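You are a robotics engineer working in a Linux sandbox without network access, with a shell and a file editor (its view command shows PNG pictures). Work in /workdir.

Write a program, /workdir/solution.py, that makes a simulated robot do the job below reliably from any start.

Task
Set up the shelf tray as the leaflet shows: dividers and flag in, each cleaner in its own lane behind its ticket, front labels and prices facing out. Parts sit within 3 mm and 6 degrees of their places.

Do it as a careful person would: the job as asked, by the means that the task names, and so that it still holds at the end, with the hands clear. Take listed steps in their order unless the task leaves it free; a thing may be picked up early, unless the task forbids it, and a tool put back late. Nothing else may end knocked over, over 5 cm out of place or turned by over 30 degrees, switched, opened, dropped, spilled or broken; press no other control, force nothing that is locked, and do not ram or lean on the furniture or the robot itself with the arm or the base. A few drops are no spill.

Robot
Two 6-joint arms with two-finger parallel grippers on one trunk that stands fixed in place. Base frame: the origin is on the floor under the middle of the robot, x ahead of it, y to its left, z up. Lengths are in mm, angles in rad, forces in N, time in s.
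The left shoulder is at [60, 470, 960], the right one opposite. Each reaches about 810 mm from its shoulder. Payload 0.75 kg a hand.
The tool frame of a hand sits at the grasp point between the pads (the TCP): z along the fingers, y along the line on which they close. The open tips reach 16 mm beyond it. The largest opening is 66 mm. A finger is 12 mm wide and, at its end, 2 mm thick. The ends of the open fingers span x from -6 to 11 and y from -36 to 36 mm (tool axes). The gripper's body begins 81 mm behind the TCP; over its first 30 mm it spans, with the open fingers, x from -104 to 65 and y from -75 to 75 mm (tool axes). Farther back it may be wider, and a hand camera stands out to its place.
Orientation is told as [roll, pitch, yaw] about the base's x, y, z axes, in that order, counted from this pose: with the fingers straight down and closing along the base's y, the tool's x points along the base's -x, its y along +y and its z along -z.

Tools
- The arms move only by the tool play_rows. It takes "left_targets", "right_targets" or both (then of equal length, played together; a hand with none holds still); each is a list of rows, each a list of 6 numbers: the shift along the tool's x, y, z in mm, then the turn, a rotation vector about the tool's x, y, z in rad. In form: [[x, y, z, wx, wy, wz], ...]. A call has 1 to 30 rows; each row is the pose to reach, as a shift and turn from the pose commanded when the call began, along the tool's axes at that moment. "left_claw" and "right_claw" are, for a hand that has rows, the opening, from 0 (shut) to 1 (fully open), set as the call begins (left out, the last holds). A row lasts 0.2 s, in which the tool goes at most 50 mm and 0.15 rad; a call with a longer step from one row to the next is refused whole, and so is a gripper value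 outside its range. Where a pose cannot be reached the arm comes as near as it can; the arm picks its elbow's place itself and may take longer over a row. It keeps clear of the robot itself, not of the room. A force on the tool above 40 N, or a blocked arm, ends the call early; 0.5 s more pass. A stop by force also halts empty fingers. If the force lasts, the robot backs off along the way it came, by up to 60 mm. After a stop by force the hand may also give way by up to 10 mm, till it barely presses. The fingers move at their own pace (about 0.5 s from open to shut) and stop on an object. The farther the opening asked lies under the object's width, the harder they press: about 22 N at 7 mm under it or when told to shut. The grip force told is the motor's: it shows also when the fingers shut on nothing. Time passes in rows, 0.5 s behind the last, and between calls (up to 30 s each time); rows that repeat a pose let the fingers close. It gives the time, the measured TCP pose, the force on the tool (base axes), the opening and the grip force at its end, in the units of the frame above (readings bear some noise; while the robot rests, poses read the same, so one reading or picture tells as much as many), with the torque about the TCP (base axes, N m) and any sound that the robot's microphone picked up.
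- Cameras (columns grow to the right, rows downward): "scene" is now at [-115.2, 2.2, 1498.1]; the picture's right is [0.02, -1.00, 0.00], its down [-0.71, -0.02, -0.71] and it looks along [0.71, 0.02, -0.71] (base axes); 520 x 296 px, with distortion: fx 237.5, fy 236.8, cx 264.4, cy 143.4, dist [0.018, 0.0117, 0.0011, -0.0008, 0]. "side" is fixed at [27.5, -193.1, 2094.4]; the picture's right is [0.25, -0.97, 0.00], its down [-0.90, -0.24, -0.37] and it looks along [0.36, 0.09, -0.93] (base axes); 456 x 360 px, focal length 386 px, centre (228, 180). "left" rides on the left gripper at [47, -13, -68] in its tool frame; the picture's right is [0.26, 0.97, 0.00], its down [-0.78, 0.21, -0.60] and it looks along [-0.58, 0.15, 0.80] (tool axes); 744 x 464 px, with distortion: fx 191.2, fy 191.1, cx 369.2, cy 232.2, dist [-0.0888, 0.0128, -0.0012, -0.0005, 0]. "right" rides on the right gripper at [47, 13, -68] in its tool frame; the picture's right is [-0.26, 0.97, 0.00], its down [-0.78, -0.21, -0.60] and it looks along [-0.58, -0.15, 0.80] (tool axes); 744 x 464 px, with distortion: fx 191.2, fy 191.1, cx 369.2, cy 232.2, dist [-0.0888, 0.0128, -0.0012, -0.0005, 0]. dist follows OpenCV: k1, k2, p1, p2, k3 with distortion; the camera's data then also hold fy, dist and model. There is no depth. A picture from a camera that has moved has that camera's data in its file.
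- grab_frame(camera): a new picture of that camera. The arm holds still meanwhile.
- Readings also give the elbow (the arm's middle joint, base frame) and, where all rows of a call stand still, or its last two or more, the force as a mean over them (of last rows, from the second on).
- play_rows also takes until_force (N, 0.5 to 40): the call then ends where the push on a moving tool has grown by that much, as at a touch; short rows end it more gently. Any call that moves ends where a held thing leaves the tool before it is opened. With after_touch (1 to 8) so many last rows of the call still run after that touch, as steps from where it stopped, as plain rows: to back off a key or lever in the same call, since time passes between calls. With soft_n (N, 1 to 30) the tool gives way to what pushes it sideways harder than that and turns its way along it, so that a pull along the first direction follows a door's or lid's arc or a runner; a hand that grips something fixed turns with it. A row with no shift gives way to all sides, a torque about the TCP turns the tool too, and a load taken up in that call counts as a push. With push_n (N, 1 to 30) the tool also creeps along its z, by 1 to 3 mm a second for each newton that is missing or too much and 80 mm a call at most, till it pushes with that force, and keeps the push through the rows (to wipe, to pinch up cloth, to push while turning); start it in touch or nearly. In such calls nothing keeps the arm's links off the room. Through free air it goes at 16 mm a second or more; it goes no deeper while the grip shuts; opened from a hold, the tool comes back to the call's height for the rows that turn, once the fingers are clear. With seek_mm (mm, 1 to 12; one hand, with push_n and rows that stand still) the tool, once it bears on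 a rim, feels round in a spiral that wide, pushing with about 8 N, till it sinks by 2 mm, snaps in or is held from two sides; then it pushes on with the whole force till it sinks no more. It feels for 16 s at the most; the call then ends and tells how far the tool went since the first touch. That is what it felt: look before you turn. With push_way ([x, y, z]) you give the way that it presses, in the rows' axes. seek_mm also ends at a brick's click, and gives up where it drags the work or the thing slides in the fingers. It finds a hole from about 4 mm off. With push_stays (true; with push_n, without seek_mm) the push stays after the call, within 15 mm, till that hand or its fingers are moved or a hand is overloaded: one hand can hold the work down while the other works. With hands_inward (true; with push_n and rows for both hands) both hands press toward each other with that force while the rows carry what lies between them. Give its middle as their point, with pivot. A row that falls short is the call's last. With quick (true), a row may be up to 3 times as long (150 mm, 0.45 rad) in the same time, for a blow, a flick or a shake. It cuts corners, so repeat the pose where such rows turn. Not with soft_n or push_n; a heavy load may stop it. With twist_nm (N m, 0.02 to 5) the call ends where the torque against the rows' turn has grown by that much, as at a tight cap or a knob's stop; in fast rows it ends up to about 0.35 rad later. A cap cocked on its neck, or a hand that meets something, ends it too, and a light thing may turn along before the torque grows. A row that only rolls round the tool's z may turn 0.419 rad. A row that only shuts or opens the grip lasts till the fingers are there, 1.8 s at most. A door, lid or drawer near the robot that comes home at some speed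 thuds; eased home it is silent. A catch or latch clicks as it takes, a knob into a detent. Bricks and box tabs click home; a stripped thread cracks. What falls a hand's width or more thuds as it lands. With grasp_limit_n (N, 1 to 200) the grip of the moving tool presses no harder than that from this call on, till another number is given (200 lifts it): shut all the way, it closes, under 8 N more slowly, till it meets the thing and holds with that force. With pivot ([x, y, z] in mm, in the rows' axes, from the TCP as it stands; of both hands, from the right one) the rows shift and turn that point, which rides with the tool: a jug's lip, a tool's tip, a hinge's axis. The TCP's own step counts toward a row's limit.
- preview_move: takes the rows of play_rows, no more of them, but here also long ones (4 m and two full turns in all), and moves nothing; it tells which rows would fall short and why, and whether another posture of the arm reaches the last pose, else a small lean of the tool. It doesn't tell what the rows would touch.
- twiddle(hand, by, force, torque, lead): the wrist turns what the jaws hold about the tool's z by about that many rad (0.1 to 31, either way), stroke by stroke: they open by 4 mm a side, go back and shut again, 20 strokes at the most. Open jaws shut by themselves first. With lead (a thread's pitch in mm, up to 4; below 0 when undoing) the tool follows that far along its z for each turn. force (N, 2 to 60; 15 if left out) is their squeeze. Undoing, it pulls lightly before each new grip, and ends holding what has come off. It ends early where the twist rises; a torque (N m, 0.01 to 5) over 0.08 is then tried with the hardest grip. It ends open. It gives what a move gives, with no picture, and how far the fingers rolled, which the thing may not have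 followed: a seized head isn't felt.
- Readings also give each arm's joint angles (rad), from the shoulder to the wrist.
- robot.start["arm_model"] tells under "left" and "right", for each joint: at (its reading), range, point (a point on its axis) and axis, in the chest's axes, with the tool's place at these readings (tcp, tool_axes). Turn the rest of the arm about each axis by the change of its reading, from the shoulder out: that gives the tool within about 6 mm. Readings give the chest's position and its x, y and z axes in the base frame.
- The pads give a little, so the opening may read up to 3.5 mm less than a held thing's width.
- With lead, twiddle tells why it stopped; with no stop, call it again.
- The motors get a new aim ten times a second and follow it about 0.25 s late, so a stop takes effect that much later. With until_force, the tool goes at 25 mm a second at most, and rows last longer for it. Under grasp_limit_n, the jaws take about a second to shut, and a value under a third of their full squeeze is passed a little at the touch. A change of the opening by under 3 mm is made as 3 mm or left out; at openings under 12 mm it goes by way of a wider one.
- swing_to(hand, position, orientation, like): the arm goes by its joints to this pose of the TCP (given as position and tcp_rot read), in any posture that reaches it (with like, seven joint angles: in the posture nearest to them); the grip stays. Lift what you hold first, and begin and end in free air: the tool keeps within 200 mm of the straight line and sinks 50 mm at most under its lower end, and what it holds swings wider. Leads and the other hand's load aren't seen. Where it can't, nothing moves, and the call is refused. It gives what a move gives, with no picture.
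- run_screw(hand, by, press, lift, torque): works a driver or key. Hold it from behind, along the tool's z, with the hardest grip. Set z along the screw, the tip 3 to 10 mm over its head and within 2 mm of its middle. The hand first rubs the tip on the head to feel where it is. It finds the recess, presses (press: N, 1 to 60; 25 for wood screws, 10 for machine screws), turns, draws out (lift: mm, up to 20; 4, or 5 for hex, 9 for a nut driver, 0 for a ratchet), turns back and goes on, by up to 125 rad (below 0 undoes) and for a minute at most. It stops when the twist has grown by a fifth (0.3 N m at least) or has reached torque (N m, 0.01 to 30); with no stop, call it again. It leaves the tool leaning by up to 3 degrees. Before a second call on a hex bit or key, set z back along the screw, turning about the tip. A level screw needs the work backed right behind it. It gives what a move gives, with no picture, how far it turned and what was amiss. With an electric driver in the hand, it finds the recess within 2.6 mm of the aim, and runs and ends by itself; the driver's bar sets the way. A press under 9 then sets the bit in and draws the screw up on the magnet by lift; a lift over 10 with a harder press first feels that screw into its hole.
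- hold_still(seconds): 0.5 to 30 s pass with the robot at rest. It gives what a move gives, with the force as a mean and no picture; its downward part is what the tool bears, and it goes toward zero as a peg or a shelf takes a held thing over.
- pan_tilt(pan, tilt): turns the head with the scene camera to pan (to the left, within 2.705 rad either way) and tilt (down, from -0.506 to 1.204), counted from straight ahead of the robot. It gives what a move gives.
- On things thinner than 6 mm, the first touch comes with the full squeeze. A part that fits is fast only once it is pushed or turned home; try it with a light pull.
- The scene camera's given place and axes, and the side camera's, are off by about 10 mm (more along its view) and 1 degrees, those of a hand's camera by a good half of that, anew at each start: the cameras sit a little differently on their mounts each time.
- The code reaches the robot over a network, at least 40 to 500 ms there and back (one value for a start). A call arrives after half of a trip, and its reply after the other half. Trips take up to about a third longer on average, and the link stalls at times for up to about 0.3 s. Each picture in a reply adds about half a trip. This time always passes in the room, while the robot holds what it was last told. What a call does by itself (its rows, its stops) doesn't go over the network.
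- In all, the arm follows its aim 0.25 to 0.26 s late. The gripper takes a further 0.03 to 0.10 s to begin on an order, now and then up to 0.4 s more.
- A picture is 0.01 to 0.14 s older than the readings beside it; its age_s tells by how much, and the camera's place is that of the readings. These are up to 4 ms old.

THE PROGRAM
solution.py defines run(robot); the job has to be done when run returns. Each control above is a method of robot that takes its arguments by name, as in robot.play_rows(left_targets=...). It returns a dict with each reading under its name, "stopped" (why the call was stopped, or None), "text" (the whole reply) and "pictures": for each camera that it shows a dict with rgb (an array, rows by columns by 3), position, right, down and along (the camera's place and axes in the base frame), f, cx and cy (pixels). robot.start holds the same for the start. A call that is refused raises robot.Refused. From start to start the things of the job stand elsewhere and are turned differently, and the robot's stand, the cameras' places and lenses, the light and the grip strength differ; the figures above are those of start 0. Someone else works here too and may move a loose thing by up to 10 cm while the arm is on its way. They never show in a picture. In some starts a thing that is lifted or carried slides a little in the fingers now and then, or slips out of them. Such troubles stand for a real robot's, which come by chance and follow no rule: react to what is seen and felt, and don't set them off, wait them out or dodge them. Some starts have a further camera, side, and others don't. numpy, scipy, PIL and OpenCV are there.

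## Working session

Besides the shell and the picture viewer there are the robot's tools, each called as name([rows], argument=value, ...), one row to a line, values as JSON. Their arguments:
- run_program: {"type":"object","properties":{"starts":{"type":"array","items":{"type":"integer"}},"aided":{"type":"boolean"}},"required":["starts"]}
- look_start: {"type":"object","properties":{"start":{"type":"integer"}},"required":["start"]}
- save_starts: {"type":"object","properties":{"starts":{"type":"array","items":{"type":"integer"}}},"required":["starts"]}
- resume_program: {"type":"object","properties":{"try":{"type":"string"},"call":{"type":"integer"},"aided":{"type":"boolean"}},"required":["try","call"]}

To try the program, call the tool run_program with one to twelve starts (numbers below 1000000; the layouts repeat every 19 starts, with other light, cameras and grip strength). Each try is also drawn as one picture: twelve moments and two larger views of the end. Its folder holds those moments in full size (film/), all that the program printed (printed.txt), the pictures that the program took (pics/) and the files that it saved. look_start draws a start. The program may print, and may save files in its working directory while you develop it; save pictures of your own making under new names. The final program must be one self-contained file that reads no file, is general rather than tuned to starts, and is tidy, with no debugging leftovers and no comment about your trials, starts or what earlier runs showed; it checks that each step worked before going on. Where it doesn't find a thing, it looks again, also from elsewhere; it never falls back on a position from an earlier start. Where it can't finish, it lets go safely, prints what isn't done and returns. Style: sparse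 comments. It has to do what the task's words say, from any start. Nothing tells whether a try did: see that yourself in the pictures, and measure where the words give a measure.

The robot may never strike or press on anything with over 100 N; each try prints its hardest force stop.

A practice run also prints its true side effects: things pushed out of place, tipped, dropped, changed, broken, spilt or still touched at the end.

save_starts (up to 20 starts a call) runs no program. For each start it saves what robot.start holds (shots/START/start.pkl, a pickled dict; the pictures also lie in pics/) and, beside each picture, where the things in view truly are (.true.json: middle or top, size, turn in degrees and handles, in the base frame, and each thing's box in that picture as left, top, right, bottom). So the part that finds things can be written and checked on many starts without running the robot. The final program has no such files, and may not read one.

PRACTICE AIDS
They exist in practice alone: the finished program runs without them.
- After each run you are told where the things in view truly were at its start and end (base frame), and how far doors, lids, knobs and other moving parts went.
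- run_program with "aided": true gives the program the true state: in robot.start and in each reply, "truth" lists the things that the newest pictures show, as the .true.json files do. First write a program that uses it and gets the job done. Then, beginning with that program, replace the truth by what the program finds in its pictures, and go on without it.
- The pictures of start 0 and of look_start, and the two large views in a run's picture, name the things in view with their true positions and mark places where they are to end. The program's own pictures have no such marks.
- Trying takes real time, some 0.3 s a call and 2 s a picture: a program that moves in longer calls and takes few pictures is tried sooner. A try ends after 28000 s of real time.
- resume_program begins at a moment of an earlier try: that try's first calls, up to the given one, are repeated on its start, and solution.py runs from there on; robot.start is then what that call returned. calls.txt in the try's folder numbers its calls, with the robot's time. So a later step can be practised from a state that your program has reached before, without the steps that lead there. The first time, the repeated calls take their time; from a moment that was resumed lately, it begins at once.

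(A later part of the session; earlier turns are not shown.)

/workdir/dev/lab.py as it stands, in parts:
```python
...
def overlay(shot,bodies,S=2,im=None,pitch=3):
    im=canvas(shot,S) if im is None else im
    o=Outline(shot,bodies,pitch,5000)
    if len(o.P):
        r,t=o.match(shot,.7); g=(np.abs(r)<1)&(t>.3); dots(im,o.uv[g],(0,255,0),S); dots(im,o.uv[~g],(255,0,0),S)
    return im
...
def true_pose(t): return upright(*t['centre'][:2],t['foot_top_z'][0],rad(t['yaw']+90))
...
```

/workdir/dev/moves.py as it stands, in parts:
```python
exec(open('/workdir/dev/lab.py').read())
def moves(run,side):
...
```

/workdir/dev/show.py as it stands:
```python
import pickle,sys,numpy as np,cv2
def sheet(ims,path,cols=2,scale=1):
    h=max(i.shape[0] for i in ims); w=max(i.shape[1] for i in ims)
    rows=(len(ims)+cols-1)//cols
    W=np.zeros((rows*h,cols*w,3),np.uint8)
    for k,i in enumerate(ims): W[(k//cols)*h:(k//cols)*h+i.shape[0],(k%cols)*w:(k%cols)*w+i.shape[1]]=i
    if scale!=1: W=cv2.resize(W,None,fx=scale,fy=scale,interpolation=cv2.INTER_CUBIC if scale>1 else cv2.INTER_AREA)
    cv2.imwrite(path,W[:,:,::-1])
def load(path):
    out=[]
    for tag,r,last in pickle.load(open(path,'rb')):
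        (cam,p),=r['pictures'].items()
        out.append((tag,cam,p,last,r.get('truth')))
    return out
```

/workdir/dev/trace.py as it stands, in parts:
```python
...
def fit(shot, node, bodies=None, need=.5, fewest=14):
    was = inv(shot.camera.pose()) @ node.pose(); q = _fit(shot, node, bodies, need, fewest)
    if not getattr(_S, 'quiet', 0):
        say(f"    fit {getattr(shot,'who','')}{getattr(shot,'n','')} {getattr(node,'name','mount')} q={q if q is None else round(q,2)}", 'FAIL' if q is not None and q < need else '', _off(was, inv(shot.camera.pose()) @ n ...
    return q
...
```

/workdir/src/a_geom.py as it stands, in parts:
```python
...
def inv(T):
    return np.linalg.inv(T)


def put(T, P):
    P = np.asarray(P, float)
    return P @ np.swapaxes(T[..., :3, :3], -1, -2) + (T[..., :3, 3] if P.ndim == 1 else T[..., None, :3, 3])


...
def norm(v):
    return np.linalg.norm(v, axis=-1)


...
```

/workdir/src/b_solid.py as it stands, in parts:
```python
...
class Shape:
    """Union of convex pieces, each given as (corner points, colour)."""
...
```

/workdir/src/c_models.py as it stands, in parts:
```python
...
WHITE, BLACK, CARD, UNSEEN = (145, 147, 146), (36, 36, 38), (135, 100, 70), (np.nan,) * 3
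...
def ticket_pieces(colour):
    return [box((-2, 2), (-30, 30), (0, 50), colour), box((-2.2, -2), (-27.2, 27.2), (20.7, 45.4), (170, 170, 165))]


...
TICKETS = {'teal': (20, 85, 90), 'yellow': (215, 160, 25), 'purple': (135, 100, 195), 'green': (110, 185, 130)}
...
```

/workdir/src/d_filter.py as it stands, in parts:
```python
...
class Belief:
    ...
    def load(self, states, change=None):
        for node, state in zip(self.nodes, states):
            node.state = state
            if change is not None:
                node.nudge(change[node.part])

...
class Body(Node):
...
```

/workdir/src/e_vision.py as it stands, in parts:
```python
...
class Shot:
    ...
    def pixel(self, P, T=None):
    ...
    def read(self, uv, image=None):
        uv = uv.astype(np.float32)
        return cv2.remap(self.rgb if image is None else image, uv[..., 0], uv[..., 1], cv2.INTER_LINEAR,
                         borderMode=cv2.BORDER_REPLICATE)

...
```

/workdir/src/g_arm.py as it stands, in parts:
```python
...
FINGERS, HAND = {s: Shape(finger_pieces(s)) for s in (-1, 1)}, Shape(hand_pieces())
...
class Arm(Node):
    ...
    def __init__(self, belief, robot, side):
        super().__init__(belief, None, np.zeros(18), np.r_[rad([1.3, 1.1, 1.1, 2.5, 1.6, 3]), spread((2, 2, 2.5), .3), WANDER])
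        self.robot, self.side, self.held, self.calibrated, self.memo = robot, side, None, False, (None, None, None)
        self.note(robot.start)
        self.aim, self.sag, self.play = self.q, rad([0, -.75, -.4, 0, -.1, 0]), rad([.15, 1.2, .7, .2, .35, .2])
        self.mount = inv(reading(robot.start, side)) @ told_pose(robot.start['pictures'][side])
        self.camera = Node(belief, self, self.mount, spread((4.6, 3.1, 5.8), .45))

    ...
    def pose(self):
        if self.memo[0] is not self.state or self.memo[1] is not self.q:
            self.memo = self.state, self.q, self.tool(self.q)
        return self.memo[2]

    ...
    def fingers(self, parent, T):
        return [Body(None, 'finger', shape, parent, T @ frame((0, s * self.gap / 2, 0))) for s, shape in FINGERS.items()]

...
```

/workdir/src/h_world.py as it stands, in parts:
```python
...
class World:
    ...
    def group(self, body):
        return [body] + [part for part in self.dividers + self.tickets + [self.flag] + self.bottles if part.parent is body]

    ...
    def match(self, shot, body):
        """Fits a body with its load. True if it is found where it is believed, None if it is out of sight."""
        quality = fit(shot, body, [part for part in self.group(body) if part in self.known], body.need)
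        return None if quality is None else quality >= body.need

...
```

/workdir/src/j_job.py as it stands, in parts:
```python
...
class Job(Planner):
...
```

```bash
cd /workdir && for k in 0 5 7 12; do echo == $k; grep -E "RELEASED (toil|bath|floor|blea)" runs/011_start$k/trace.txt | sed -E 's/ +/ /g' | cut -c1-170; done
```

```text
== 0
[418 p134 827s] RELEASED toilet cleaner [-1.6 0.8 -0. 0.1 -0.1 -0.1] true-bel [-1.2 2.8 0. -0.6] | tray true-bel [ 0.7 2. -0. 0.3]
[453 p144 894s] RELEASED toilet cleaner [ 0.8 -2.7 -0. -0. -0. 0.5] true-bel [-5.7 2.4 -0.1 -2.3] | tray true-bel [ 0.2 1.9 -0. 0.2]
[481 p151 943s] RELEASED toilet cleaner [-0.1 -1.6 -0. 0. -0. -0.7] true-bel [-3.1 -0.5 -0.1 -0.1] | tray true-bel [-0.1 2. -0. 0.2]
[506 p158 991s] RELEASED bathroom cleaner [-0. -0.2 -0. -0. -0. -0.1] true-bel [0.1 2.3 0. 0.4] | tray true-bel [ 0.2 1.9 -0. 0.3]
[538 p165 1056s] RELEASED bathroom cleaner [-1.7 -0.7 -0.1 0. -0.1 -0.4] true-bel [-0.5 1.4 -0. 0.7] | tray true-bel [ 0.2 1.7 -0.1 0.3]
[566 p172 1113s] RELEASED floor cleaner [ 0.2 0.1 -0. 0.1 -0.1 -0.6] true-bel [ 0.7 1.1 -0. 0.7] | tray true-bel [ 0. 1.7 -0.1 0.1]
[594 p179 1174s] RELEASED bleach [-0.9 -0. -0.1 0. -0. 0. ] true-bel [-0. 2.1 0.1 1.1] | tray true-bel [-0.1 1.6 -0.1 0.2]
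[635 p190 1252s] RELEASED toilet cleaner [-2.5 -0.9 0. 0. -0. -0.3] true-bel [1.3 2.1 0.5 1.2] | tray true-bel [ 0.1 1.7 -0.1 0.2]
[667 p197 1319s] RELEASED toilet cleaner [-0.4 2.5 0. -0.1 -0. 0.5] true-bel [-1.3 3.5 -0.3 -0.3] | tray true-bel [ 0.2 1.5 -0.2 0.2]
[704 p206 1390s] RELEASED toilet cleaner [ 0.4 -1.8 -0. -0. -0. -0.2] true-bel [-1.3 1.1 -0.2 0.4] | tray true-bel [ 0.2 1.7 -0.2 0.2]
[733 p215 1445s] RELEASED bathroom cleaner [ 0.6 -0.7 -0. -0.1 0. 1.4] true-bel [-0.3 3.4 0.6 1.5] | tray true-bel [ 0.1 1.5 -0.2 0.1]
[762 p222 1505s] RELEASED bathroom cleaner [-1.8 -0.5 -0.1 -0. -0. 0. ] true-bel [-0.5 1.6 -0.2 1.2] | tray true-bel [ 0.1 1.4 -0.2 0.2]
[788 p229 1561s] RELEASED floor cleaner [ 1.8 0.6 -0. 0. -0.1 -0.2] true-bel [56.3 3.1 -0.1 0.5] | tray true-bel [ 0.1 1.5 -0.2 0.2]
[815 p237 1614s] RELEASED bleach [-0.7 0.3 -0. 0. -0. 0.3] true-bel [ 0.6 1.7 -0. 0.9] | tray true-bel [ 0.1 1.6 -0.2 0.2]
== 5
[407 p132 713s] RELEASED toilet cleaner [-2.1 -0.1 0. 0. -0.1 0.9] true-bel [ 5.4 2.4 -0.2 0.4] | tray true-bel [ 5.4 1.3 -0. 0.3]
[434 p139 760s] RELEASED toilet cleaner [-1.7 -0.9 -0. 0. -0.1 0.4] true-bel [ 3.1 2.4 0.3 -0.2] | tray true-bel [ 5.6 1.4 -0. 0.2]
[462 p146 809s] RELEASED bathroom cleaner [-0.3 0.6 -0.1 0. -0.1 -0.3] true-bel [ 5.6 1.2 -0.1 1.6] | tray true-bel [ 5.5 1.3 -0. 0.3]
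[490 p153 856s] RELEASED bathroom cleaner [-1. 1.3 -0. -0. -0. 0.9] true-bel [3.7 1.1 0.1 0.3] | tray true-bel [ 5.8 1.4 -0. 0.2]
[517 p160 904s] RELEASED floor cleaner [ 1.3 -0.3 -0.1 0. -0. -0.3] true-bel [ 5.9 1.6 -0.1 0.4] | tray true-bel [ 5.6 1.6 -0. 0.1]
[543 p167 954s] RELEASED bleach [ 0. 0.7 -0. -0. -0. 0.3] true-bel [-0.4 2.5 -0.3 -1.3] | tray true-bel [ 5.4 1.5 -0.1 0. ]
[572 p174 1006s] RELEASED toilet cleaner [-0.5 -0.1 0.1 -0. -0. -1.1] true-bel [7.3 1.7 0. 1.9] | tray true-bel [ 5.6 1.5 -0.1 0.1]
[609 p183 1080s] RELEASED toilet cleaner [-0.1 1.5 0. -0. -0. 1. ] true-bel [ 4.5 2.7 0.1 -0.8] | tray true-bel [ 5.5 1.5 -0.1 0.2]
[646 p192 1144s] RELEASED bathroom cleaner [ 0.7 1.8 -0. -0.1 0. 0.5] true-bel [4.8 3.7 0.1 2. ] | tray true-bel [ 5.5 1.4 -0.1 0.2]
[675 p199 1198s] RELEASED bathroom cleaner [ 0.3 -0.1 -0. -0. -0. 0. ] true-bel [ 5.2 1.3 -0. 1.2] | tray true-bel [ 5.7 1.5 -0.1 0.2]
[711 p208 1267s] RELEASED floor cleaner [-0.4 0.4 -0. -0. 0. 0.8] true-bel [64.6 2.9 -0.1 -0.6] | tray true-bel [ 5.7 1.6 -0.1 0.2]
[739 p216 1317s] RELEASED bleach [-2.3 1. -0.1 -0. -0.1 -0.5] true-bel [ 5.8 1.5 -0.2 -0.4] | tray true-bel [ 5.5 1.6 -0.1 0.2]
[785 p227 1390s] RELEASED bleach [-3. 0.9 -0.1 0.1 -0.1 -1.5] true-bel [ 5.3 1.7 -0.3 0.6] | tray true-bel [ 5.3 1.7 -0.1 0.2]
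[832 p238 1466s] RELEASED bleach [-3. -1.1 -0.1 -0. -0.1 -0.3] true-bel [ 6.1 1.5 -0.3 1.5] | tray true-bel [ 5.3 1.5 -0.1 0.2]
[860 p245 1510s] RELEASED bleach [-0.1 -0.4 -0. 0. -0. -0.2] true-bel [ 2.2 1.8 -0.3 0.4] | tray true-bel [ 5.3 1.7 -0.1 0.2]
== 7
[492 p162 830s] RELEASED toilet cleaner [-2.2 0.9 0.1 -0. -0.1 0.9] true-bel [ 2.2 1.4 -0. 0.2] | tray true-bel [ 3.5 -0.4 -0.3 0.1]
[524 p171 881s] RELEASED toilet cleaner [-0.2 -1.4 0. 0. -0. -0.4] true-bel [ 0.5 0.4 0. -0.6] | tray true-bel [ 3.4 0.1 -0.2 -0. ]
[565 p180 948s] RELEASED bathroom cleaner [ 0.1 1.4 -0.1 0.1 -0.1 -0.4] true-bel [ 2.9 -0.6 0. 0.3] | tray true-bel [ 3.6 -0. -0.2 -0.1]
[590 p187 991s] RELEASED floor cleaner [ 0.8 0.4 -0.1 0. -0. -0.3] true-bel [ 4.1 -0.6 -0.2 -0.7] | tray true-bel [ 3.6 0.1 -0.2 -0.1]
[626 p196 1053s] RELEASED bleach [ 0.4 0. -0.1 0. -0. 0.3] true-bel [ 4.4 0.4 -0.4 -0.3] | tray true-bel [ 3.6 0.2 -0.2 -0.1]
[652 p203 1096s] RELEASED toilet cleaner [ 1.3 -1.4 0. 0. -0. 1.3] true-bel [ 1.6 2.7 -0.1 1.9] | tray true-bel [ 3.7 0.1 -0.1 -0.1]
[680 p210 1155s] RELEASED toilet cleaner [-0.8 1.1 -0. -0. 0. 0.4] true-bel [4.6 4.7 0.1 5.7] | tray true-bel [ 3.5 -0.1 -0.2 0.1]
[730 p221 1246s] RELEASED bathroom cleaner [-0.3 0.5 -0. -0. -0. -0.6] true-bel [ 3.7 2.3 -0.1 1.9] | tray true-bel [ 3.4 -0.1 -0.1 0.1]
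[757 p228 1296s] RELEASED bathroom cleaner [-0.2 0.4 0. -0. -0. -0.5] true-bel [ 3.8 -0.7 -0. 1.5] | tray true-bel [ 3.4 -0.1 -0.1 0.1]
[792 p237 1365s] RELEASED floor cleaner [ 1.3 0.8 -0.1 0. -0. -0.3] true-bel [60.3 -3.8 -0.1 -0.7] | tray true-bel [ 3.4 0.2 -0.1 0. ]
[833 p247 1434s] RELEASED bleach [-0.4 -0.4 -0.1 0. -0. -0.2] true-bel [ 4.7 0.7 -0.3 0.3] | tray true-bel [ 3.5 0.2 -0.1 0.1]
== 12
[348 p108 688s] RELEASED toilet cleaner [ 0.1 0.4 0. -0.1 -0. 0.2] true-bel [-4.3 -1.4 0.2 -1. ] | tray true-bel [-2. -2.4 0.1 -0.9]
[388 p117 767s] RELEASED toilet cleaner [ 0.7 -0.8 -0. 0. -0. 0.1] true-bel [-0.8 -3.2 -0.1 -0.2] | tray true-bel [-2.2 -2.6 0.1 -1. ]
[415 p124 821s] RELEASED bathroom cleaner [-1.3 0.4 -0. -0. -0. -1.4] true-bel [-2.2 -2.2 0.2 1.4] | tray true-bel [-2.2 -2.4 0.1 -1. ]
[443 p131 873s] RELEASED bathroom cleaner [-0.3 1.3 -0.1 -0. -0. 1.5] true-bel [-1.5 -3.1 0.1 -1.3] | tray true-bel [-1.8 -2.4 0.1 -0.8]
[470 p138 929s] RELEASED floor cleaner [-0.1 0.3 -0. 0. 0. -0.2] true-bel [-2.3 -4. 0.1 -0.7] | tray true-bel [-2.2 -2.4 0. -1. ]
[510 p147 1021s] RELEASED bleach [-0.6 0.1 -0.1 -0. -0. 0.1] true-bel [-3.9 -2.7 0.2 51.9] | tray true-bel [-2.5 -2.5 0. -1.1]
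[550 p156 1097s] RELEASED toilet cleaner [-0.3 -0.9 -0. -0. -0. -0.1] true-bel [-10.3 1.8 0.2 -1.3] | tray true-bel [-2.4 -2.7 -0.1 -1.1]
[587 p165 1172s] RELEASED toilet cleaner [ 0.9 -0. -0. -0. -0. -0.8] true-bel [-6.3 0.1 0.1 0.8] | tray true-bel [-2.1 -2.6 -0.1 -1. ]
[649 p182 1293s] RELEASED toilet cleaner [-0.6 -0.8 -0. 0.1 -0.1 0.3] true-bel [-0.5 -2.1 -0.1 -1.3] | tray true-bel [-2.1 -2.6 -0.1 -1. ]
[691 p193 1375s] RELEASED bathroom cleaner [-0.9 1.5 0. -0.1 -0.1 -0.4] true-bel [-7.7 -1.5 0. -1. ] | tray true-bel [-2. -2.9 -0.1 -1. ]
[729 p203 1454s] RELEASED bathroom cleaner [-0.1 -0.1 -0. 0. -0.1 0. ] true-bel [-1.7 -2.6 -0. -1.1] | tray true-bel [-2.1 -2.5 -0.1 -1. ]
[761 p210 1524s] RELEASED floor cleaner [ 0.3 0.2 0. -0. -0. 1.2] true-bel [54.3 -6.3 -0. -2.2] | tray true-bel [-2.1 -2.6 -0.1 -1. ]
[799 p220 1598s] RELEASED bleach [-1.5 -1.3 -0. -0. 0. -0.2] true-bel [-4. -2.6 0.1 0.2] | tray true-bel [-2.2 -2.6 -0.1 -1. ]
```

```bash
cd /workdir && t(){ awk -v a=$2 -v b=$3 '{n=substr($1,2)+0} n>=a&&n<=b' runs/$1/trace.txt | sed -E 's/ +/ /g' | cut -c1-190; }; t 011_start5 517 543; echo; t 011_start7 664 680
```

```text
[517 p160 904s] fit R159 tray q=0.78 [-0.6 0.2 0.6 0.1 0.2 0.4]
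[517 p160 904s] fit R159 floor cleaner q=0.85 [ 0.4 -0.1 0. -0. -0. -0.1]
[517 p160 904s] RELEASED floor cleaner [ 1.3 -0.3 -0.1 0. -0. -0.3] true-bel [ 5.9 1.6 -0.1 0.4] | tray true-bel [ 5.6 1.6 -0. 0.1]
[517 p160 904s] PLAN bleach right [ 401. -403. 1034.] az96 t35u > [ 463. -93. 1043.] az32 t35u goal true-bel [7.1 2.1 0.2 2.7] | tray true-bel [ 5.6 1.6 -0. 0.1]
[518 p160 909s] go left [ 289. -83. 1043.] az0 t65u ok [ 7. -2.4 3.4 -0.2 -0.1 0.8] bow 1
[519 p160 913s] go right [ 401. -403. 1082.] az96 t35u ok [-3.7 -0.9 -8.2 1.5 1.3 -0.5] bow 1
[520 p161 913s] fit R160 carton q=0.7 [-0.5 0.4 -0.1 0.1 0.1 0. ]
[520 p161 913s] fit R160 bleach q=0.72 [-0.2 -0.2 -0.1 0. 0. 0.3]
[521 p161 916s] glide r [ 401.1 -403.1 1070.1] miss [0.7 1.8 1.6] [ 0.3 -0.4 -0.4] F [-1.1 0.3 0.7] 
[522 p161 918s] glide r [ 401.1 -403.1 1048.5] miss [-0.8 -0.6 -0.2] [-0.2 -0.1 -0. ] F [-0.8 0.2 3.9] 
[523 p161 919s] glide r [ 401.1 -403.1 1037.9] miss [-1. 0.2 0.1] [-0.1 -0. 0.1] F [ 1.2 -0.3 2.5] 
[524 p162 919s] fit R161 carton q=0.66 [-0.1 0.6 0. 0.1 -0. -0. ]
[524 p162 919s] fit R161 bleach q=0.65 [ 0.2 0.1 -0. 0. -0. 0.4]
[525 p162 922s] glide r [ 401.1 -402.9 1034. ] miss [ 0.1 -0.4 0.2] [ 0.3 -0.1 -0. ] F [0.5 0.7 2.7] 
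[526 p162 923s] grip right 0 -> 20.9
[527 p162 925s] glide r [ 401.6 -402.9 1041.7] miss [ 1.8 -1.9 0.2] [ 0.1 0.6 -0. ] F [ 1. 0.1 -5.7] T
[528 p162 927s] glide r [ 401.6 -402.9 1081.7] miss [-0.2 -0.3 1.6] [ 0. 0.5 -0.2] F [ 1.1 0.4 -6.4] T
[528 p162 927s] pick True gap 20.9
[530 p162 936s] go right [ 463. -93. 1121.] az32 t35u ok [ 2.8 1.5 2.8 -0.3 0.6 0. ] bow 1
[531 p163 936s] fit L162 tray q=0.74 [-0.3 0.2 -0.2 -0. 0. 0. ]
[531 p163 936s] fit L162 bleach q=0.88 [ 4.1 -0.6 0.3 -0.1 -1.6 0. ]
[531 p163 936s] face bleach True 0 23.5
[531 p163 936s] inspect True vs place [ 1. -0.2 74.3 -0.3 -0.9 2.2] sd [1.7 0.5 0.5 0.3 0.8 1.5] gap 20.9 true-bel [ 2.2 2.1 -0.7 -0. ] | tray true-bel [ 5.6 1.5 -0.1 0.2]
[532 p163 939s] glide r [ 462.9 -92.9 1117.5] miss [ 0.6 1. -0.1] [ 0.2 -0.2 -0.2] F [-7.4 -8.5 -8.1] 
[533 p163 941s] glide r [ 462.9 -92.9 1081.5] miss [ 0.1 0.1 -2.3] [ 0.4 0.4 -0. ] F [8.7 9.6 2.3] 
[534 p163 943s] glide r [ 462.9 -92.9 1051.5] miss [-0.5 0.1 1. ] [-0.2 0.1 0.1] F [8.9 7.6 0.8] 
[535 p164 943s] fit L163 tray q=0.74 [ 0. -0. 0. -0. -0. -0.]
[535 p164 943s] fit L163 bleach q=0.66 [ 0.2 -0.6 -0.1 -0.3 0.2 0. ]
[535 p164 943s] face bleach True 0 25.0
[535 p164 943s] inspect True vs place [-0.8 -0.1 9.8 -0.2 0.4 0.1] sd [1.8 0.5 0.5 0.3 0.9 1.5] gap 20.9 true-bel [ 1.3 2.2 -0.1 -1. ] | tray true-bel [ 5.6 1.5 -0.1 0.2]
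[536 p164 946s] glide r [ 462.3 -93.3 1047.1] miss [-0.2 -0.1 -1.1] [-0.2 -0.2 0.2] F [8.1 8.7 0.3] 
[537 p164 948s] glide r [ 462.3 -93.3 1040.6] miss [-0.4 0.5 1.6] [-0. -0.5 -0. ] F [-4.6 -3.3 0.6] T
[538 p165 948s] fit L164 tray q=0.74 [-0. -0. 0. -0. -0. -0.]
[538 p165 948s] fit L164 bleach q=0.77 [-0. -0.6 0.4 -0.2 0. 0.1]
[538 p165 948s] face bleach True 0 21.5
[538 p165 948s] inspect True vs place [ 0.9 0.6 -0.1 0.1 -0.4 0.1] sd [1.6 0.6 0.5 0.3 1. 1.5] gap 21.0 true-bel [ 1.7 1.8 -0.2 -0.9] | tray true-bel [ 5.6 1.5 -0.1 0.2]
[538 p165 948s] lower True
[539 p165 950s] grip right 52 -> 52.0
[540 p165 952s] glide r [ 461.8 -92.7 1056.3] miss [0.6 0.4 6.6] [-0. -0.4 -0. ] F [ 3.1 2.8 -3.5] T
[541 p165 954s] glide r [ 461.8 -92.6 1089.9] miss [ 1.2 -1.3 4.1] [ 0. -0.5 -0.1] F [-6.4 -5. -4.8] T
[542 p166 954s] fit L165 tray q=0.76 [0. 0. 0. 0. 0. 0.]
[542 p166 954s] fit L165 bleach q=0.82 [-0.4 0.3 -0.1 -0. -0. 0.3]
[543 p167 954s] fit R166 tray q=0.53 [ 0.7 -0.4 0.3 -0.1 -0.1 0.3]
[543 p167 954s] fit R166 bleach q=0.23 FAIL [-0. 0. 0. 0. -0. 0.]
[543 p167 954s] RELEASED bleach [ 0. 0.7 -0. -0. -0. 0.3] true-bel [-0.4 2.5 -0.3 -1.3] | tray true-bel [ 5.4 1.5 -0.1 0. ]
[543 p167 954s] PLAN toilet cleaner right [ 490. -238. 1025.] az-56 t20u > [ 431. -236. 1025.] az43 t20u stand carton [-35. 110.] true-bel [4.9 1.5 0. 2.3] | tray true-bel [ 5.4 1.5 -0.1 0. 

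[664 p205 1124s] glide r [ 328.1 -278.9 1072.7] miss [-1.6 -0.9 -0.5] [-0.4 0.5 -0.1] F [ 1.8 0.3 -5.9] T
[664 p205 1124s] pick True gap 23.6
[666 p205 1136s] go right [ 320. 116. 1111.] az42 t48u ok [7.8 1.7 9.1 0.5 1. 0.2] bow 1
[667 p206 1136s] fit L205 tray q=0.65 [ 1.6 1.2 0.9 -0. 0. -0.1]
[667 p206 1136s] fit L205 toilet cleaner q=0.55 [ 1.1 -3.1 0.9 -1.2 -0.2 0.6]
[667 p206 1136s] face toilet cleaner True 0 79.9
[667 p206 1136s] inspect True vs place [-1.3 -3.4 67.2 -2. 0.4 0.3] sd [0.6 1. 0.6 0.6 0.3 0.7] gap 23.2 true-bel [ 4.7 2.3 -2.1 4.8] | tray true-bel [ 3.5 -0.1 -0.1 0.1]
[668 p206 1139s] glide r [ 320.1 116.5 1107.1] miss [-1. 2.1 -4.3] [-0.1 0.6 -0.4] F [ 5.1 18. 2.2] 
[669 p206 1140s] glide r [ 320.1 116.5 1071.1] miss [ 0.5 -0.7 1.3] [-0. -0. 0.2] F [ 5.1 15.8 -0.1] 
[670 p206 1143s] glide r [ 320.1 116.5 1041.1] miss [-2.3 0.7 -0.8] [-0.5 -0.4 -0.3] F [ 2.8 6.7 -0.4] 
[671 p206 1145s] glide r [ 320.1 116.5 1040.7] miss [ 0.1 -1.8 4.1] [0.2 0.1 0.4] F [-2.8 -7.6 -5.5] 
[672 p207 1145s] fit L206 tray q=0.68 [-0.1 0.1 0.1 -0. 0.1 -0. ]
[672 p207 1145s] fit L206 toilet cleaner q=0.61 [-0.5 -0.7 -0.1 -0.5 0.5 0.1]
[672 p207 1145s] face toilet cleaner True 0 84.6
[672 p207 1145s] inspect True vs place [-1. -2.5 12.4 -0.4 0.7 -0.3] sd [0.8 1.3 0.6 0.6 0.4 0.7] gap 23.2 true-bel [ 4.1 2.8 -1.3 4.4] | tray true-bel [ 3.5 -0.1 -0.2 0.1]
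[673 p207 1147s] glide r [ 319.7 116.2 1036.8] miss [-0.4 -0.1 0.9] [0.2 0.1 0.1] F [1.7 3.8 1. ] 
[674 p207 1149s] glide r [ 319.7 116.2 1030.3] miss [-0.5 1.6 3.5] [-0.2 -0.5 -0.4] F [1.6 3. 2.2] T
[675 p208 1149s] fit L207 tray q=0.66 [-0. 0. 0. -0. 0. -0.]
[675 p208 1149s] fit L207 toilet cleaner q=0.59 [-1.8 -1.7 -0.2 -0.6 0.7 0. ]
[675 p208 1149s] face toilet cleaner True 0 82.9
[675 p208 1149s] inspect True vs place [-1. 0.3 1.2 -0.4 0.2 0.5] sd [0.9 1.4 0.6 0.7 0.4 0.7] gap 23.2 true-bel [ 4.6 2.8 -1. 5.6] | tray true-bel [ 3.4 -0.1 -0.2 0.1]
[675 p208 1149s] lower True
[676 p208 1151s] grip right 52 -> 52.2
[677 p208 1153s] glide r [ 319.5 118. 1044.8] miss [0.7 0. 8.6] [ 0. -0.8 0. ] F [ 0.4 1.6 -4.5] T
[678 p208 1155s] glide r [ 319.5 118.1 1078.4] miss [ 0.9 -0.6 9.5] [ 0. -1. 0.2] F [ -3.3 -10.9 -3.7] T
[679 p209 1155s] fit L208 tray q=0.66 [ 0. 0. 0. -0. 0. -0.1]
[679 p209 1155s] fit L208 toilet cleaner q=0.52 [ 0.2 0.1 -0. -0. 0. -0.3]
[680 p210 1155s] fit R209 tray q=0.55 [-1.4 -0.2 -0.5 -0. 0.2 0.1]
[680 p210 1155s] fit R209 toilet cleaner q=0.11 FAIL [-0. 0. 0. -0. -0. -0.]
[680 p210 1155s] RELEASED toilet cleaner [-0.8 1.1 -0. -0. 0. 0.4] true-bel [4.6 4.7 0.1 5.7] | tray true-bel [ 3.5 -0.1 -0.2 0.1]
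[680 p210 1155s] PLAN bathroom cleaner right [ 390. -434. 1049.] az-21 t20T > [ 335. -282. 1049.] az-39 t20T stand carton [-35. 110.] true-bel [ 4.1 2.6 -0.1 2. ] | tray true-bel [ 3.5 -0.1 
```

```bash
cd /workdir && ls runs/011_start5/pics | wc -l; ls runs/011_start5/pics | head -5; du -sh runs/011_start5/*; cat > dev/replay.py <<'E'
exec(open('/workdir/dev/lab.py').read())
class Rob:
    class Refused(Exception): pass
    def __init__(s,start): s.start=start
class Run:
    def __init__(s,name):
        s.name=name; s.d=pickle.load(open(f'/workdir/runs/{name}/log.pkl','rb')); s.job=Job(Rob(s.d['start'])); s.snaps=s.d['snaps']; s.log=s.d['log']
    def truth(s,n):
        for k in range(s.snaps[n]['log'],-1,-1):
            if s.log[k][2].get('truth'): return s.log[k][2]['truth']
    def shot(s,n):
        j,sn=s.job,s.snaps[n]; N=j.belief.nodes
        j.belief.load(sn['states']); j.belief.P=sn['P'].astype(float)
        for node,p,name in zip(N,sn['parents'],sn['names']):
            node.parent=None if p is None else N[p]
            if name and name!=node.name: node.name=name; node.shape=Shape(ticket_pieces(TICKETS.get(name.split()[0],WHITE)))
        j.known[:]=[N[i] for i in sn['known']]; j.tickets=[N[i] for i in sn['tickets']]
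        for b,f in zip(j.bottles,sn['facing']): b.facing=f.copy()
        for a,v in zip(j.arms,sn['arms']):
            a.__dict__.update(v); a.held=None if v['held'] is None else N[v['held']]
        arm=dict(L=j.left,R=j.right,S=None)[sn['who']]; lens=N[sn['lens']]
        pic=s.log[sn['log']][2]['pictures'][arm.side if arm else 'scene']
        sh=Shot(pic,lens,j.known); sh.raw=pic['rgb']; sh.arm=arm
        for each in j.arms: sh.hands+=each.fingers(lens,inv(each.camera.state)) if each is arm else each.fingers(None,each.pose())+[Body(None,'hand',HAND,None,each.pose())]
        return sh
    def true_of(s,n,part,anchor=None):
        """true pose of a part, carried over to the believed frame through the tray"""
        T=s.truth(n); key=part.name.split()[0]; tr=[t for t in T if 'tray' in t['name']]; c=[t for t in T if key in t['name']]
        if not tr or not c: return None
        A=s.job.tray.pose()@inv(true_pose(tr[0])); P=[A@true_pose(t) for t in c]; P=min(P,key=lambda P:norm(P[:3,3]-part.pose()[:3,3]))
        return P if norm(P[:3,3]-part.pose()[:3,3])<25 else None
def crop(im,sh,body,S=2,m=25):
    uv=sh.pixel(put(body.pose(),body.shape.corners)); uv=uv[uv[:,0]>-999]; a=np.maximum(uv.min(0)-m,0).astype(int); b=np.minimum(uv.max(0)+m,sh.size).astype(int)
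    return im[a[1]*S:b[1]*S,a[0]*S:b[0]*S]
def tile(ims,path,H=420,W=1500):
    rows=[[]]
    for im in ims:
        k=min(H/im.shape[0],W/2/im.shape[1]); im=cv2.resize(im,None,fx=k,fy=k,interpolation=cv2.INTER_AREA); im=np.pad(im,((0,H+2-im.shape[0]),(0,3),(0,0)))
        if sum(x.shape[1] for x in rows[-1])+im.shape[1]>W: rows.append([])
        rows[-1].append(im)
    rows=[np.hstack(r) for r in rows]; w=max(r.shape[1] for r in rows)
    cv2.imwrite(path,np.vstack([np.pad(r,((0,0),(0,w-r.shape[1]),(0,0))) for r in rows])[...,::-1])
E
cat > tmp/r1.py <<'E'
exec(open('/workdir/dev/replay.py').read())
ims=[]
for name,ns,key in (('011_start5',(161,162,164,166),'bleach'),('011_start7',(204,205,207,209),'toilet')):
    r=Run(name); print({n:list(rep.get('pictures',{})) for n,a,rep in r.log})
    for n in ns:
        sh=r.shot(n); j=r.job; tip=j.right.pose()[:3,3]
        b=min((b for b in j.bottles if key in b.name),key=lambda b:norm(b.pose()[:2,3]-tip[:2]))
        j.match(sh,j.tray); print(n,fit(sh,b,need=b.need))
        ims.append(crop(overlay(sh,[b]),sh,b))
    del r
tile(ims,'tmp/a.png')
E
OMP_NUM_THREADS=1 python3 tmp/r1.py
```

```text
498
000_left.json
000_left.png
000_right.json
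000_right.png
000_scene.json
20K	runs/011_start5/calls.txt
2.9M	runs/011_start5/film
1.5M	runs/011_start5/film.png
344M	runs/011_start5/log.pkl
127M	runs/011_start5/pics
4.0K	runs/011_start5/printed.txt
92K	runs/011_start5/solution.py
132K	runs/011_start5/trace.txt
{'swing_to': [], 'play_rows': [], 'pan_tilt': [], 'grab_frame': ['right']}
161 0.6541054245396475
162 0.8725759351005189
164 0.7642000103633262
166 0.2193706111686316
{'swing_to': [], 'play_rows': [], 'pan_tilt': [], 'grab_frame': ['right']}
204 0.6667008837740236
205 0.5685263422977233
207 0.6194012445274343
209 0.1196728663570549
```

View /workdir/tmp/a.png

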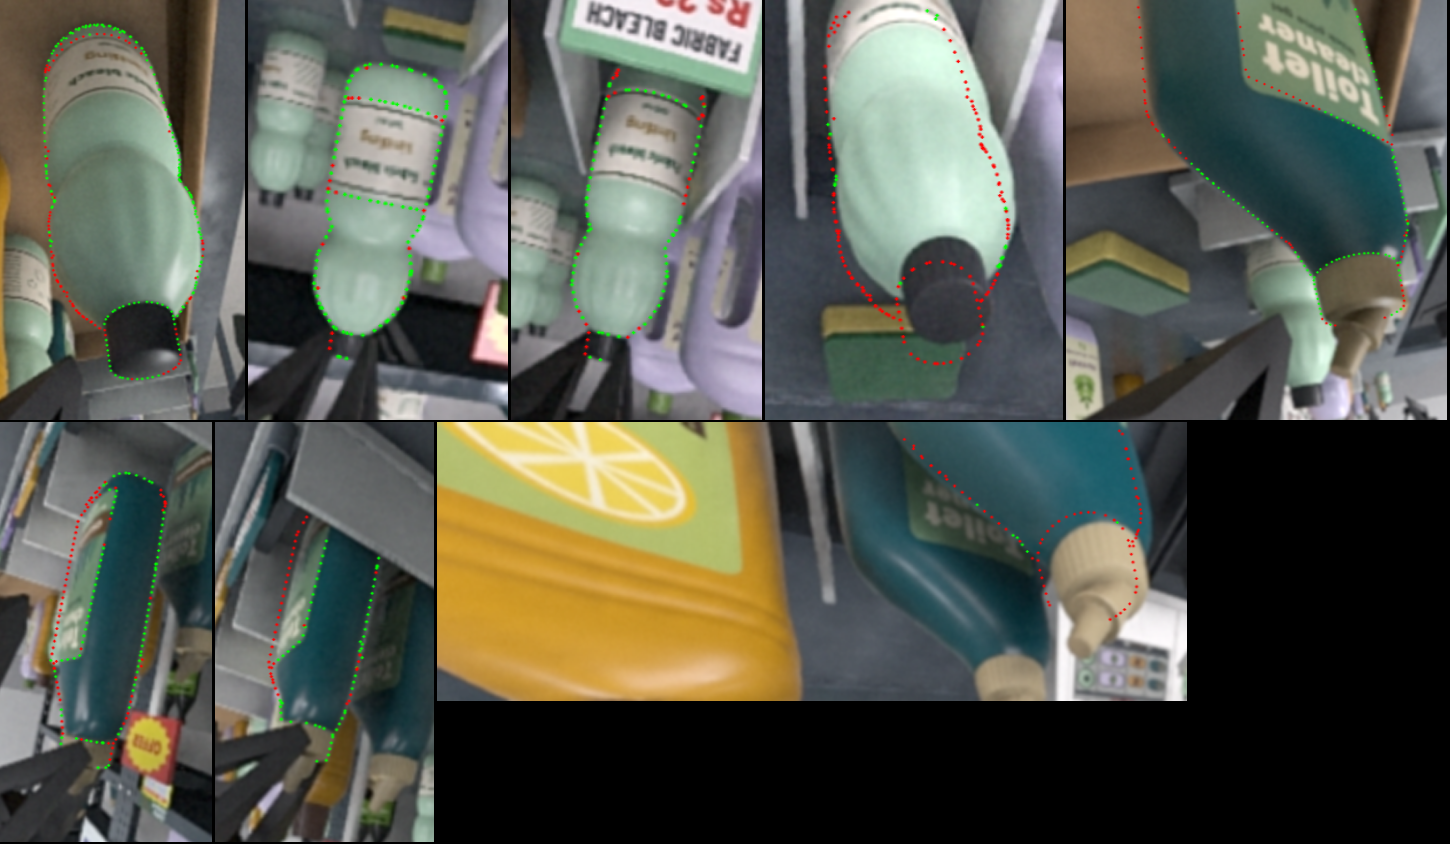

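```bash
cd /workdir && cat > dev/t.sh <<'E'
#!/bin/bash
# t.sh RUN FROM TO [grep -v pattern]
awk -v a=$2 -v b=$3 '{n=substr($1,2)+0} n>=a&&n<=b' /workdir/runs/$1/trace.txt | grep -Ev "${4:-XXXX}" | sed -E 's/ +/ /g; s/\[ /[/g; s/ [0-9]+s\]/]/; s/\. / /g; s/\.\]/]/g' | cut -c1-${W:-170}
E
chmod +x dev/t.sh; for k in 0 5 7 12; do echo == $k; grep -E "FAIL|False|FIND" runs/011_start$k/trace.txt | sed -E 's/ +/ /g; s/ [0-9]+s\]/]/; s/FAIL.*//; s/vs place.*//; s/ p[0-9]+\]/]/; s/fit //' | cut -c1-60 | tr '\n' ' '; echo; done
```

```text
== 0
[12] L2 holder q=0.42  [23] R7 carton q=0.3  [48] L15 divider q=0.19  [49] R16 divider q=0.45  [49] inspect False  [338] L109 teal ticket q=0.39  [344] L111 teal ticket q=0.46  [366] R117 flag q=0.48  [450] R141 toilet cleaner q=0.37  [451] L142 toilet cleaner q=0.18  [451] FIND toilet cleaner [481] L150 toilet cleaner q=0.4  [594] FIND toilet cleaner [596] R179 toilet cleaner q=0.17  [596] R179 toilet cleaner q=0.22  [598] R180 toilet cleaner q=0.19  [598] R180 toilet cleaner q=0.19  [667] R196 tray q=0.47  [704] L205 toilet cleaner q=0.39  [704] FIND bathroom cleaner [706] face bathroom cleaner False 0 1.3 [708] face bathroom cleaner False 0 0.8 [715] R209 bathroom cleaner q=0.46  [788] FIND bleach 
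== 5
[23] R5 carton q=0.39  [23] R7 carton q=0.42  [23] R8 tray q=0.48  [23] R8 carton q=0.38  [149] R48 divider q=0.5  [325] L106 teal ticket q=0.44  [331] L107 teal ticket q=0.4  [334] L109 teal ticket q=0.4  [340] L111 teal ticket q=0.44  [346] L114 teal ticket q=0.44  [353] L116 holder q=0.42  [353] L116 flag q=0.48  [373] L122 flag q=0.49  [543] R166 bleach q=0.23  [624] face bathroom cleaner False 0 2.6 [628] face bathroom cleaner False 0 1.5 [634] face bathroom cleaner False 0 0.9 [637] face bathroom cleaner False 0 0.6 [641] face bathroom cleaner False 0 0.3 [711] FIND bleach [860] R244 bleach q=0.3  
== 7
[12] L2 holder q=0.27  [23] R5 carton q=0.39  [23] R6 carton q=0.43  [23] R7 carton q=0.39  [23] R8 carton q=0.31  [47] L15 divider q=0.42  [48] R16 divider q=0.26  [48] inspect False  [307] L101 teal ticket q=0.49  [307] pick False gap 22.0 [307] FIND teal ticket [312] L103 teal ticket q=0.49  [312] pick False gap 22.3 [312] FIND teal ticket [321] L106 holder q=0.42  [321] L106 teal ticket q=0.37  [342] L114 teal ticket q=0.46  [346] L115 flag q=0.46  [346] pick False gap 40.0 [346] FIND flag [355] L118 holder q=0.34  [355] L118 flag q=0.35  [395] L132 flag q=0.5  [411] lower False [414] R139 flag q=0.45  [418] R141 flag q=0.46  [427] R143 flag q=0.5  [436] R145 flag q=0.49  [443] lower False [446] R147 flag q=0.33  [492] R161 tray q=0.46  [680] R209 toilet cleaner q=0.11  [698] face bathroom cleaner False 0 2.0 [702] face bathroom cleaner False 0 1.2 [705] face bathroom cleaner False 0 0.7 [709] face bathroom cleaner False 0 0.4 [715] face bathroom cleaner False 0 0.3 [719] face bathroom cleaner False 0 0.2 [725] face bathroom cleaner False 0 0.1 [792] FIND bleach 
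== 12
[23] R5 carton q=0.42  [23] R6 carton q=0.36  [23] R7 carton q=0.41  [23] R8 tray q=0.47  [23] R8 carton q=0.39  [258] L81 holder q=0.38  [262] L82 holder q=0.33  [262] L82 teal ticket q=0.39  [269] L83 teal ticket q=0.41  [272] L85 teal ticket q=0.46  [294] L92 holder q=0.24  [294] L92 flag q=0.28  [356] L109 toilet cleaner q=0.37  [388] L116 toilet cleaner q=0.31  [495] face bleach False 0 18.9 [505] face bleach False 26 13.8 [550] R155 toilet cleaner q=0.17  [554] R156 carton q=0.42  [587] R164 toilet cleaner q=0.06  [590] L165 toilet cleaner q=0.31  [590] pick False gap 52.1 [590] FIND toilet cleaner [592] L166 toilet cleaner q=0.33  [592] L166 toilet cleaner q=0.38  [601] L169 toilet cleaner q=0.39  [634] lower False [649] FIND bathroom cleaner [651] face bathroom cleaner False 0 0.6 [653] face bathroom cleaner False 0 0.4 [670] face bathroom cleaner False 0 0.2 [674] face bathroom cleaner False 0 0.1 [678] face bathroom cleaner False 0 0.1 [682] face bathroom cleaner False 0 0.0 [686] face bathroom cleaner False 0 0.0 [713] L197 bathroom cleaner q=0.5  [761] FIND bleach 
```

```bash
cd /workdir && cat > dev/pics.py <<'E'
# pics.py RUN:n,n:key ...   overlays after a fresh fit
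exec(open('/workdir/dev/replay.py').read())
ims=[]; cache={}
for arg in sys.argv[1:]:
    name,ns,key=arg.split(':')
    if name not in cache: cache={name:Run(name)}
    r=cache[name]
    for n in eval(ns+','):
        sh=r.shot(n); j=r.job; c=[b for b in j.known if key.strip('!') in b.name]
        b=min(c,key=lambda b:min(norm(b.pose()[:2,3]-a.pose()[:2,3])-100*(a.held is b) for a in j.arms))
        anchor=j.tray if b.parent in j.arms else b.parent
        if anchor: j.match(sh,anchor)
        G=[p for p in j.group(b) if p in j.known]
        q=fit(sh,b,G,need=.2) if '!' not in key else None; print(name,n,r.snaps[n]['who'],b.name,q)
        ims.append(crop(overlay(sh,G,3),sh,b,3))
tile(ims,'/workdir/tmp/a.png',int(os.environ.get('H',400)))
E
OMP_NUM_THREADS=1 python3 dev/pics.py 011_start7:101,106,114:teal 011_start7:115,118,139,147:flag 011_start7:2:holder 011_start7:8:carton 011_start7:15,16:divider
```

```text
011_start7 101 L teal ticket 0.4912564544454226
011_start7 106 L teal ticket 0.3659979418780218
011_start7 114 L teal ticket 0.4585776389510984
011_start7 115 L flag 0.45268830416071965
011_start7 118 L flag 0.3470193278921058
011_start7 139 R flag 0.4535166977449826
011_start7 147 R flag 0.3101445500996523
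011_start7 2 L holder 0.2758492131892339
011_start7 8 R carton 0.14839149418550882
011_start7 15 L divider 0.41964818338718196
011_start7 16 R divider 0.21557123784444876
```

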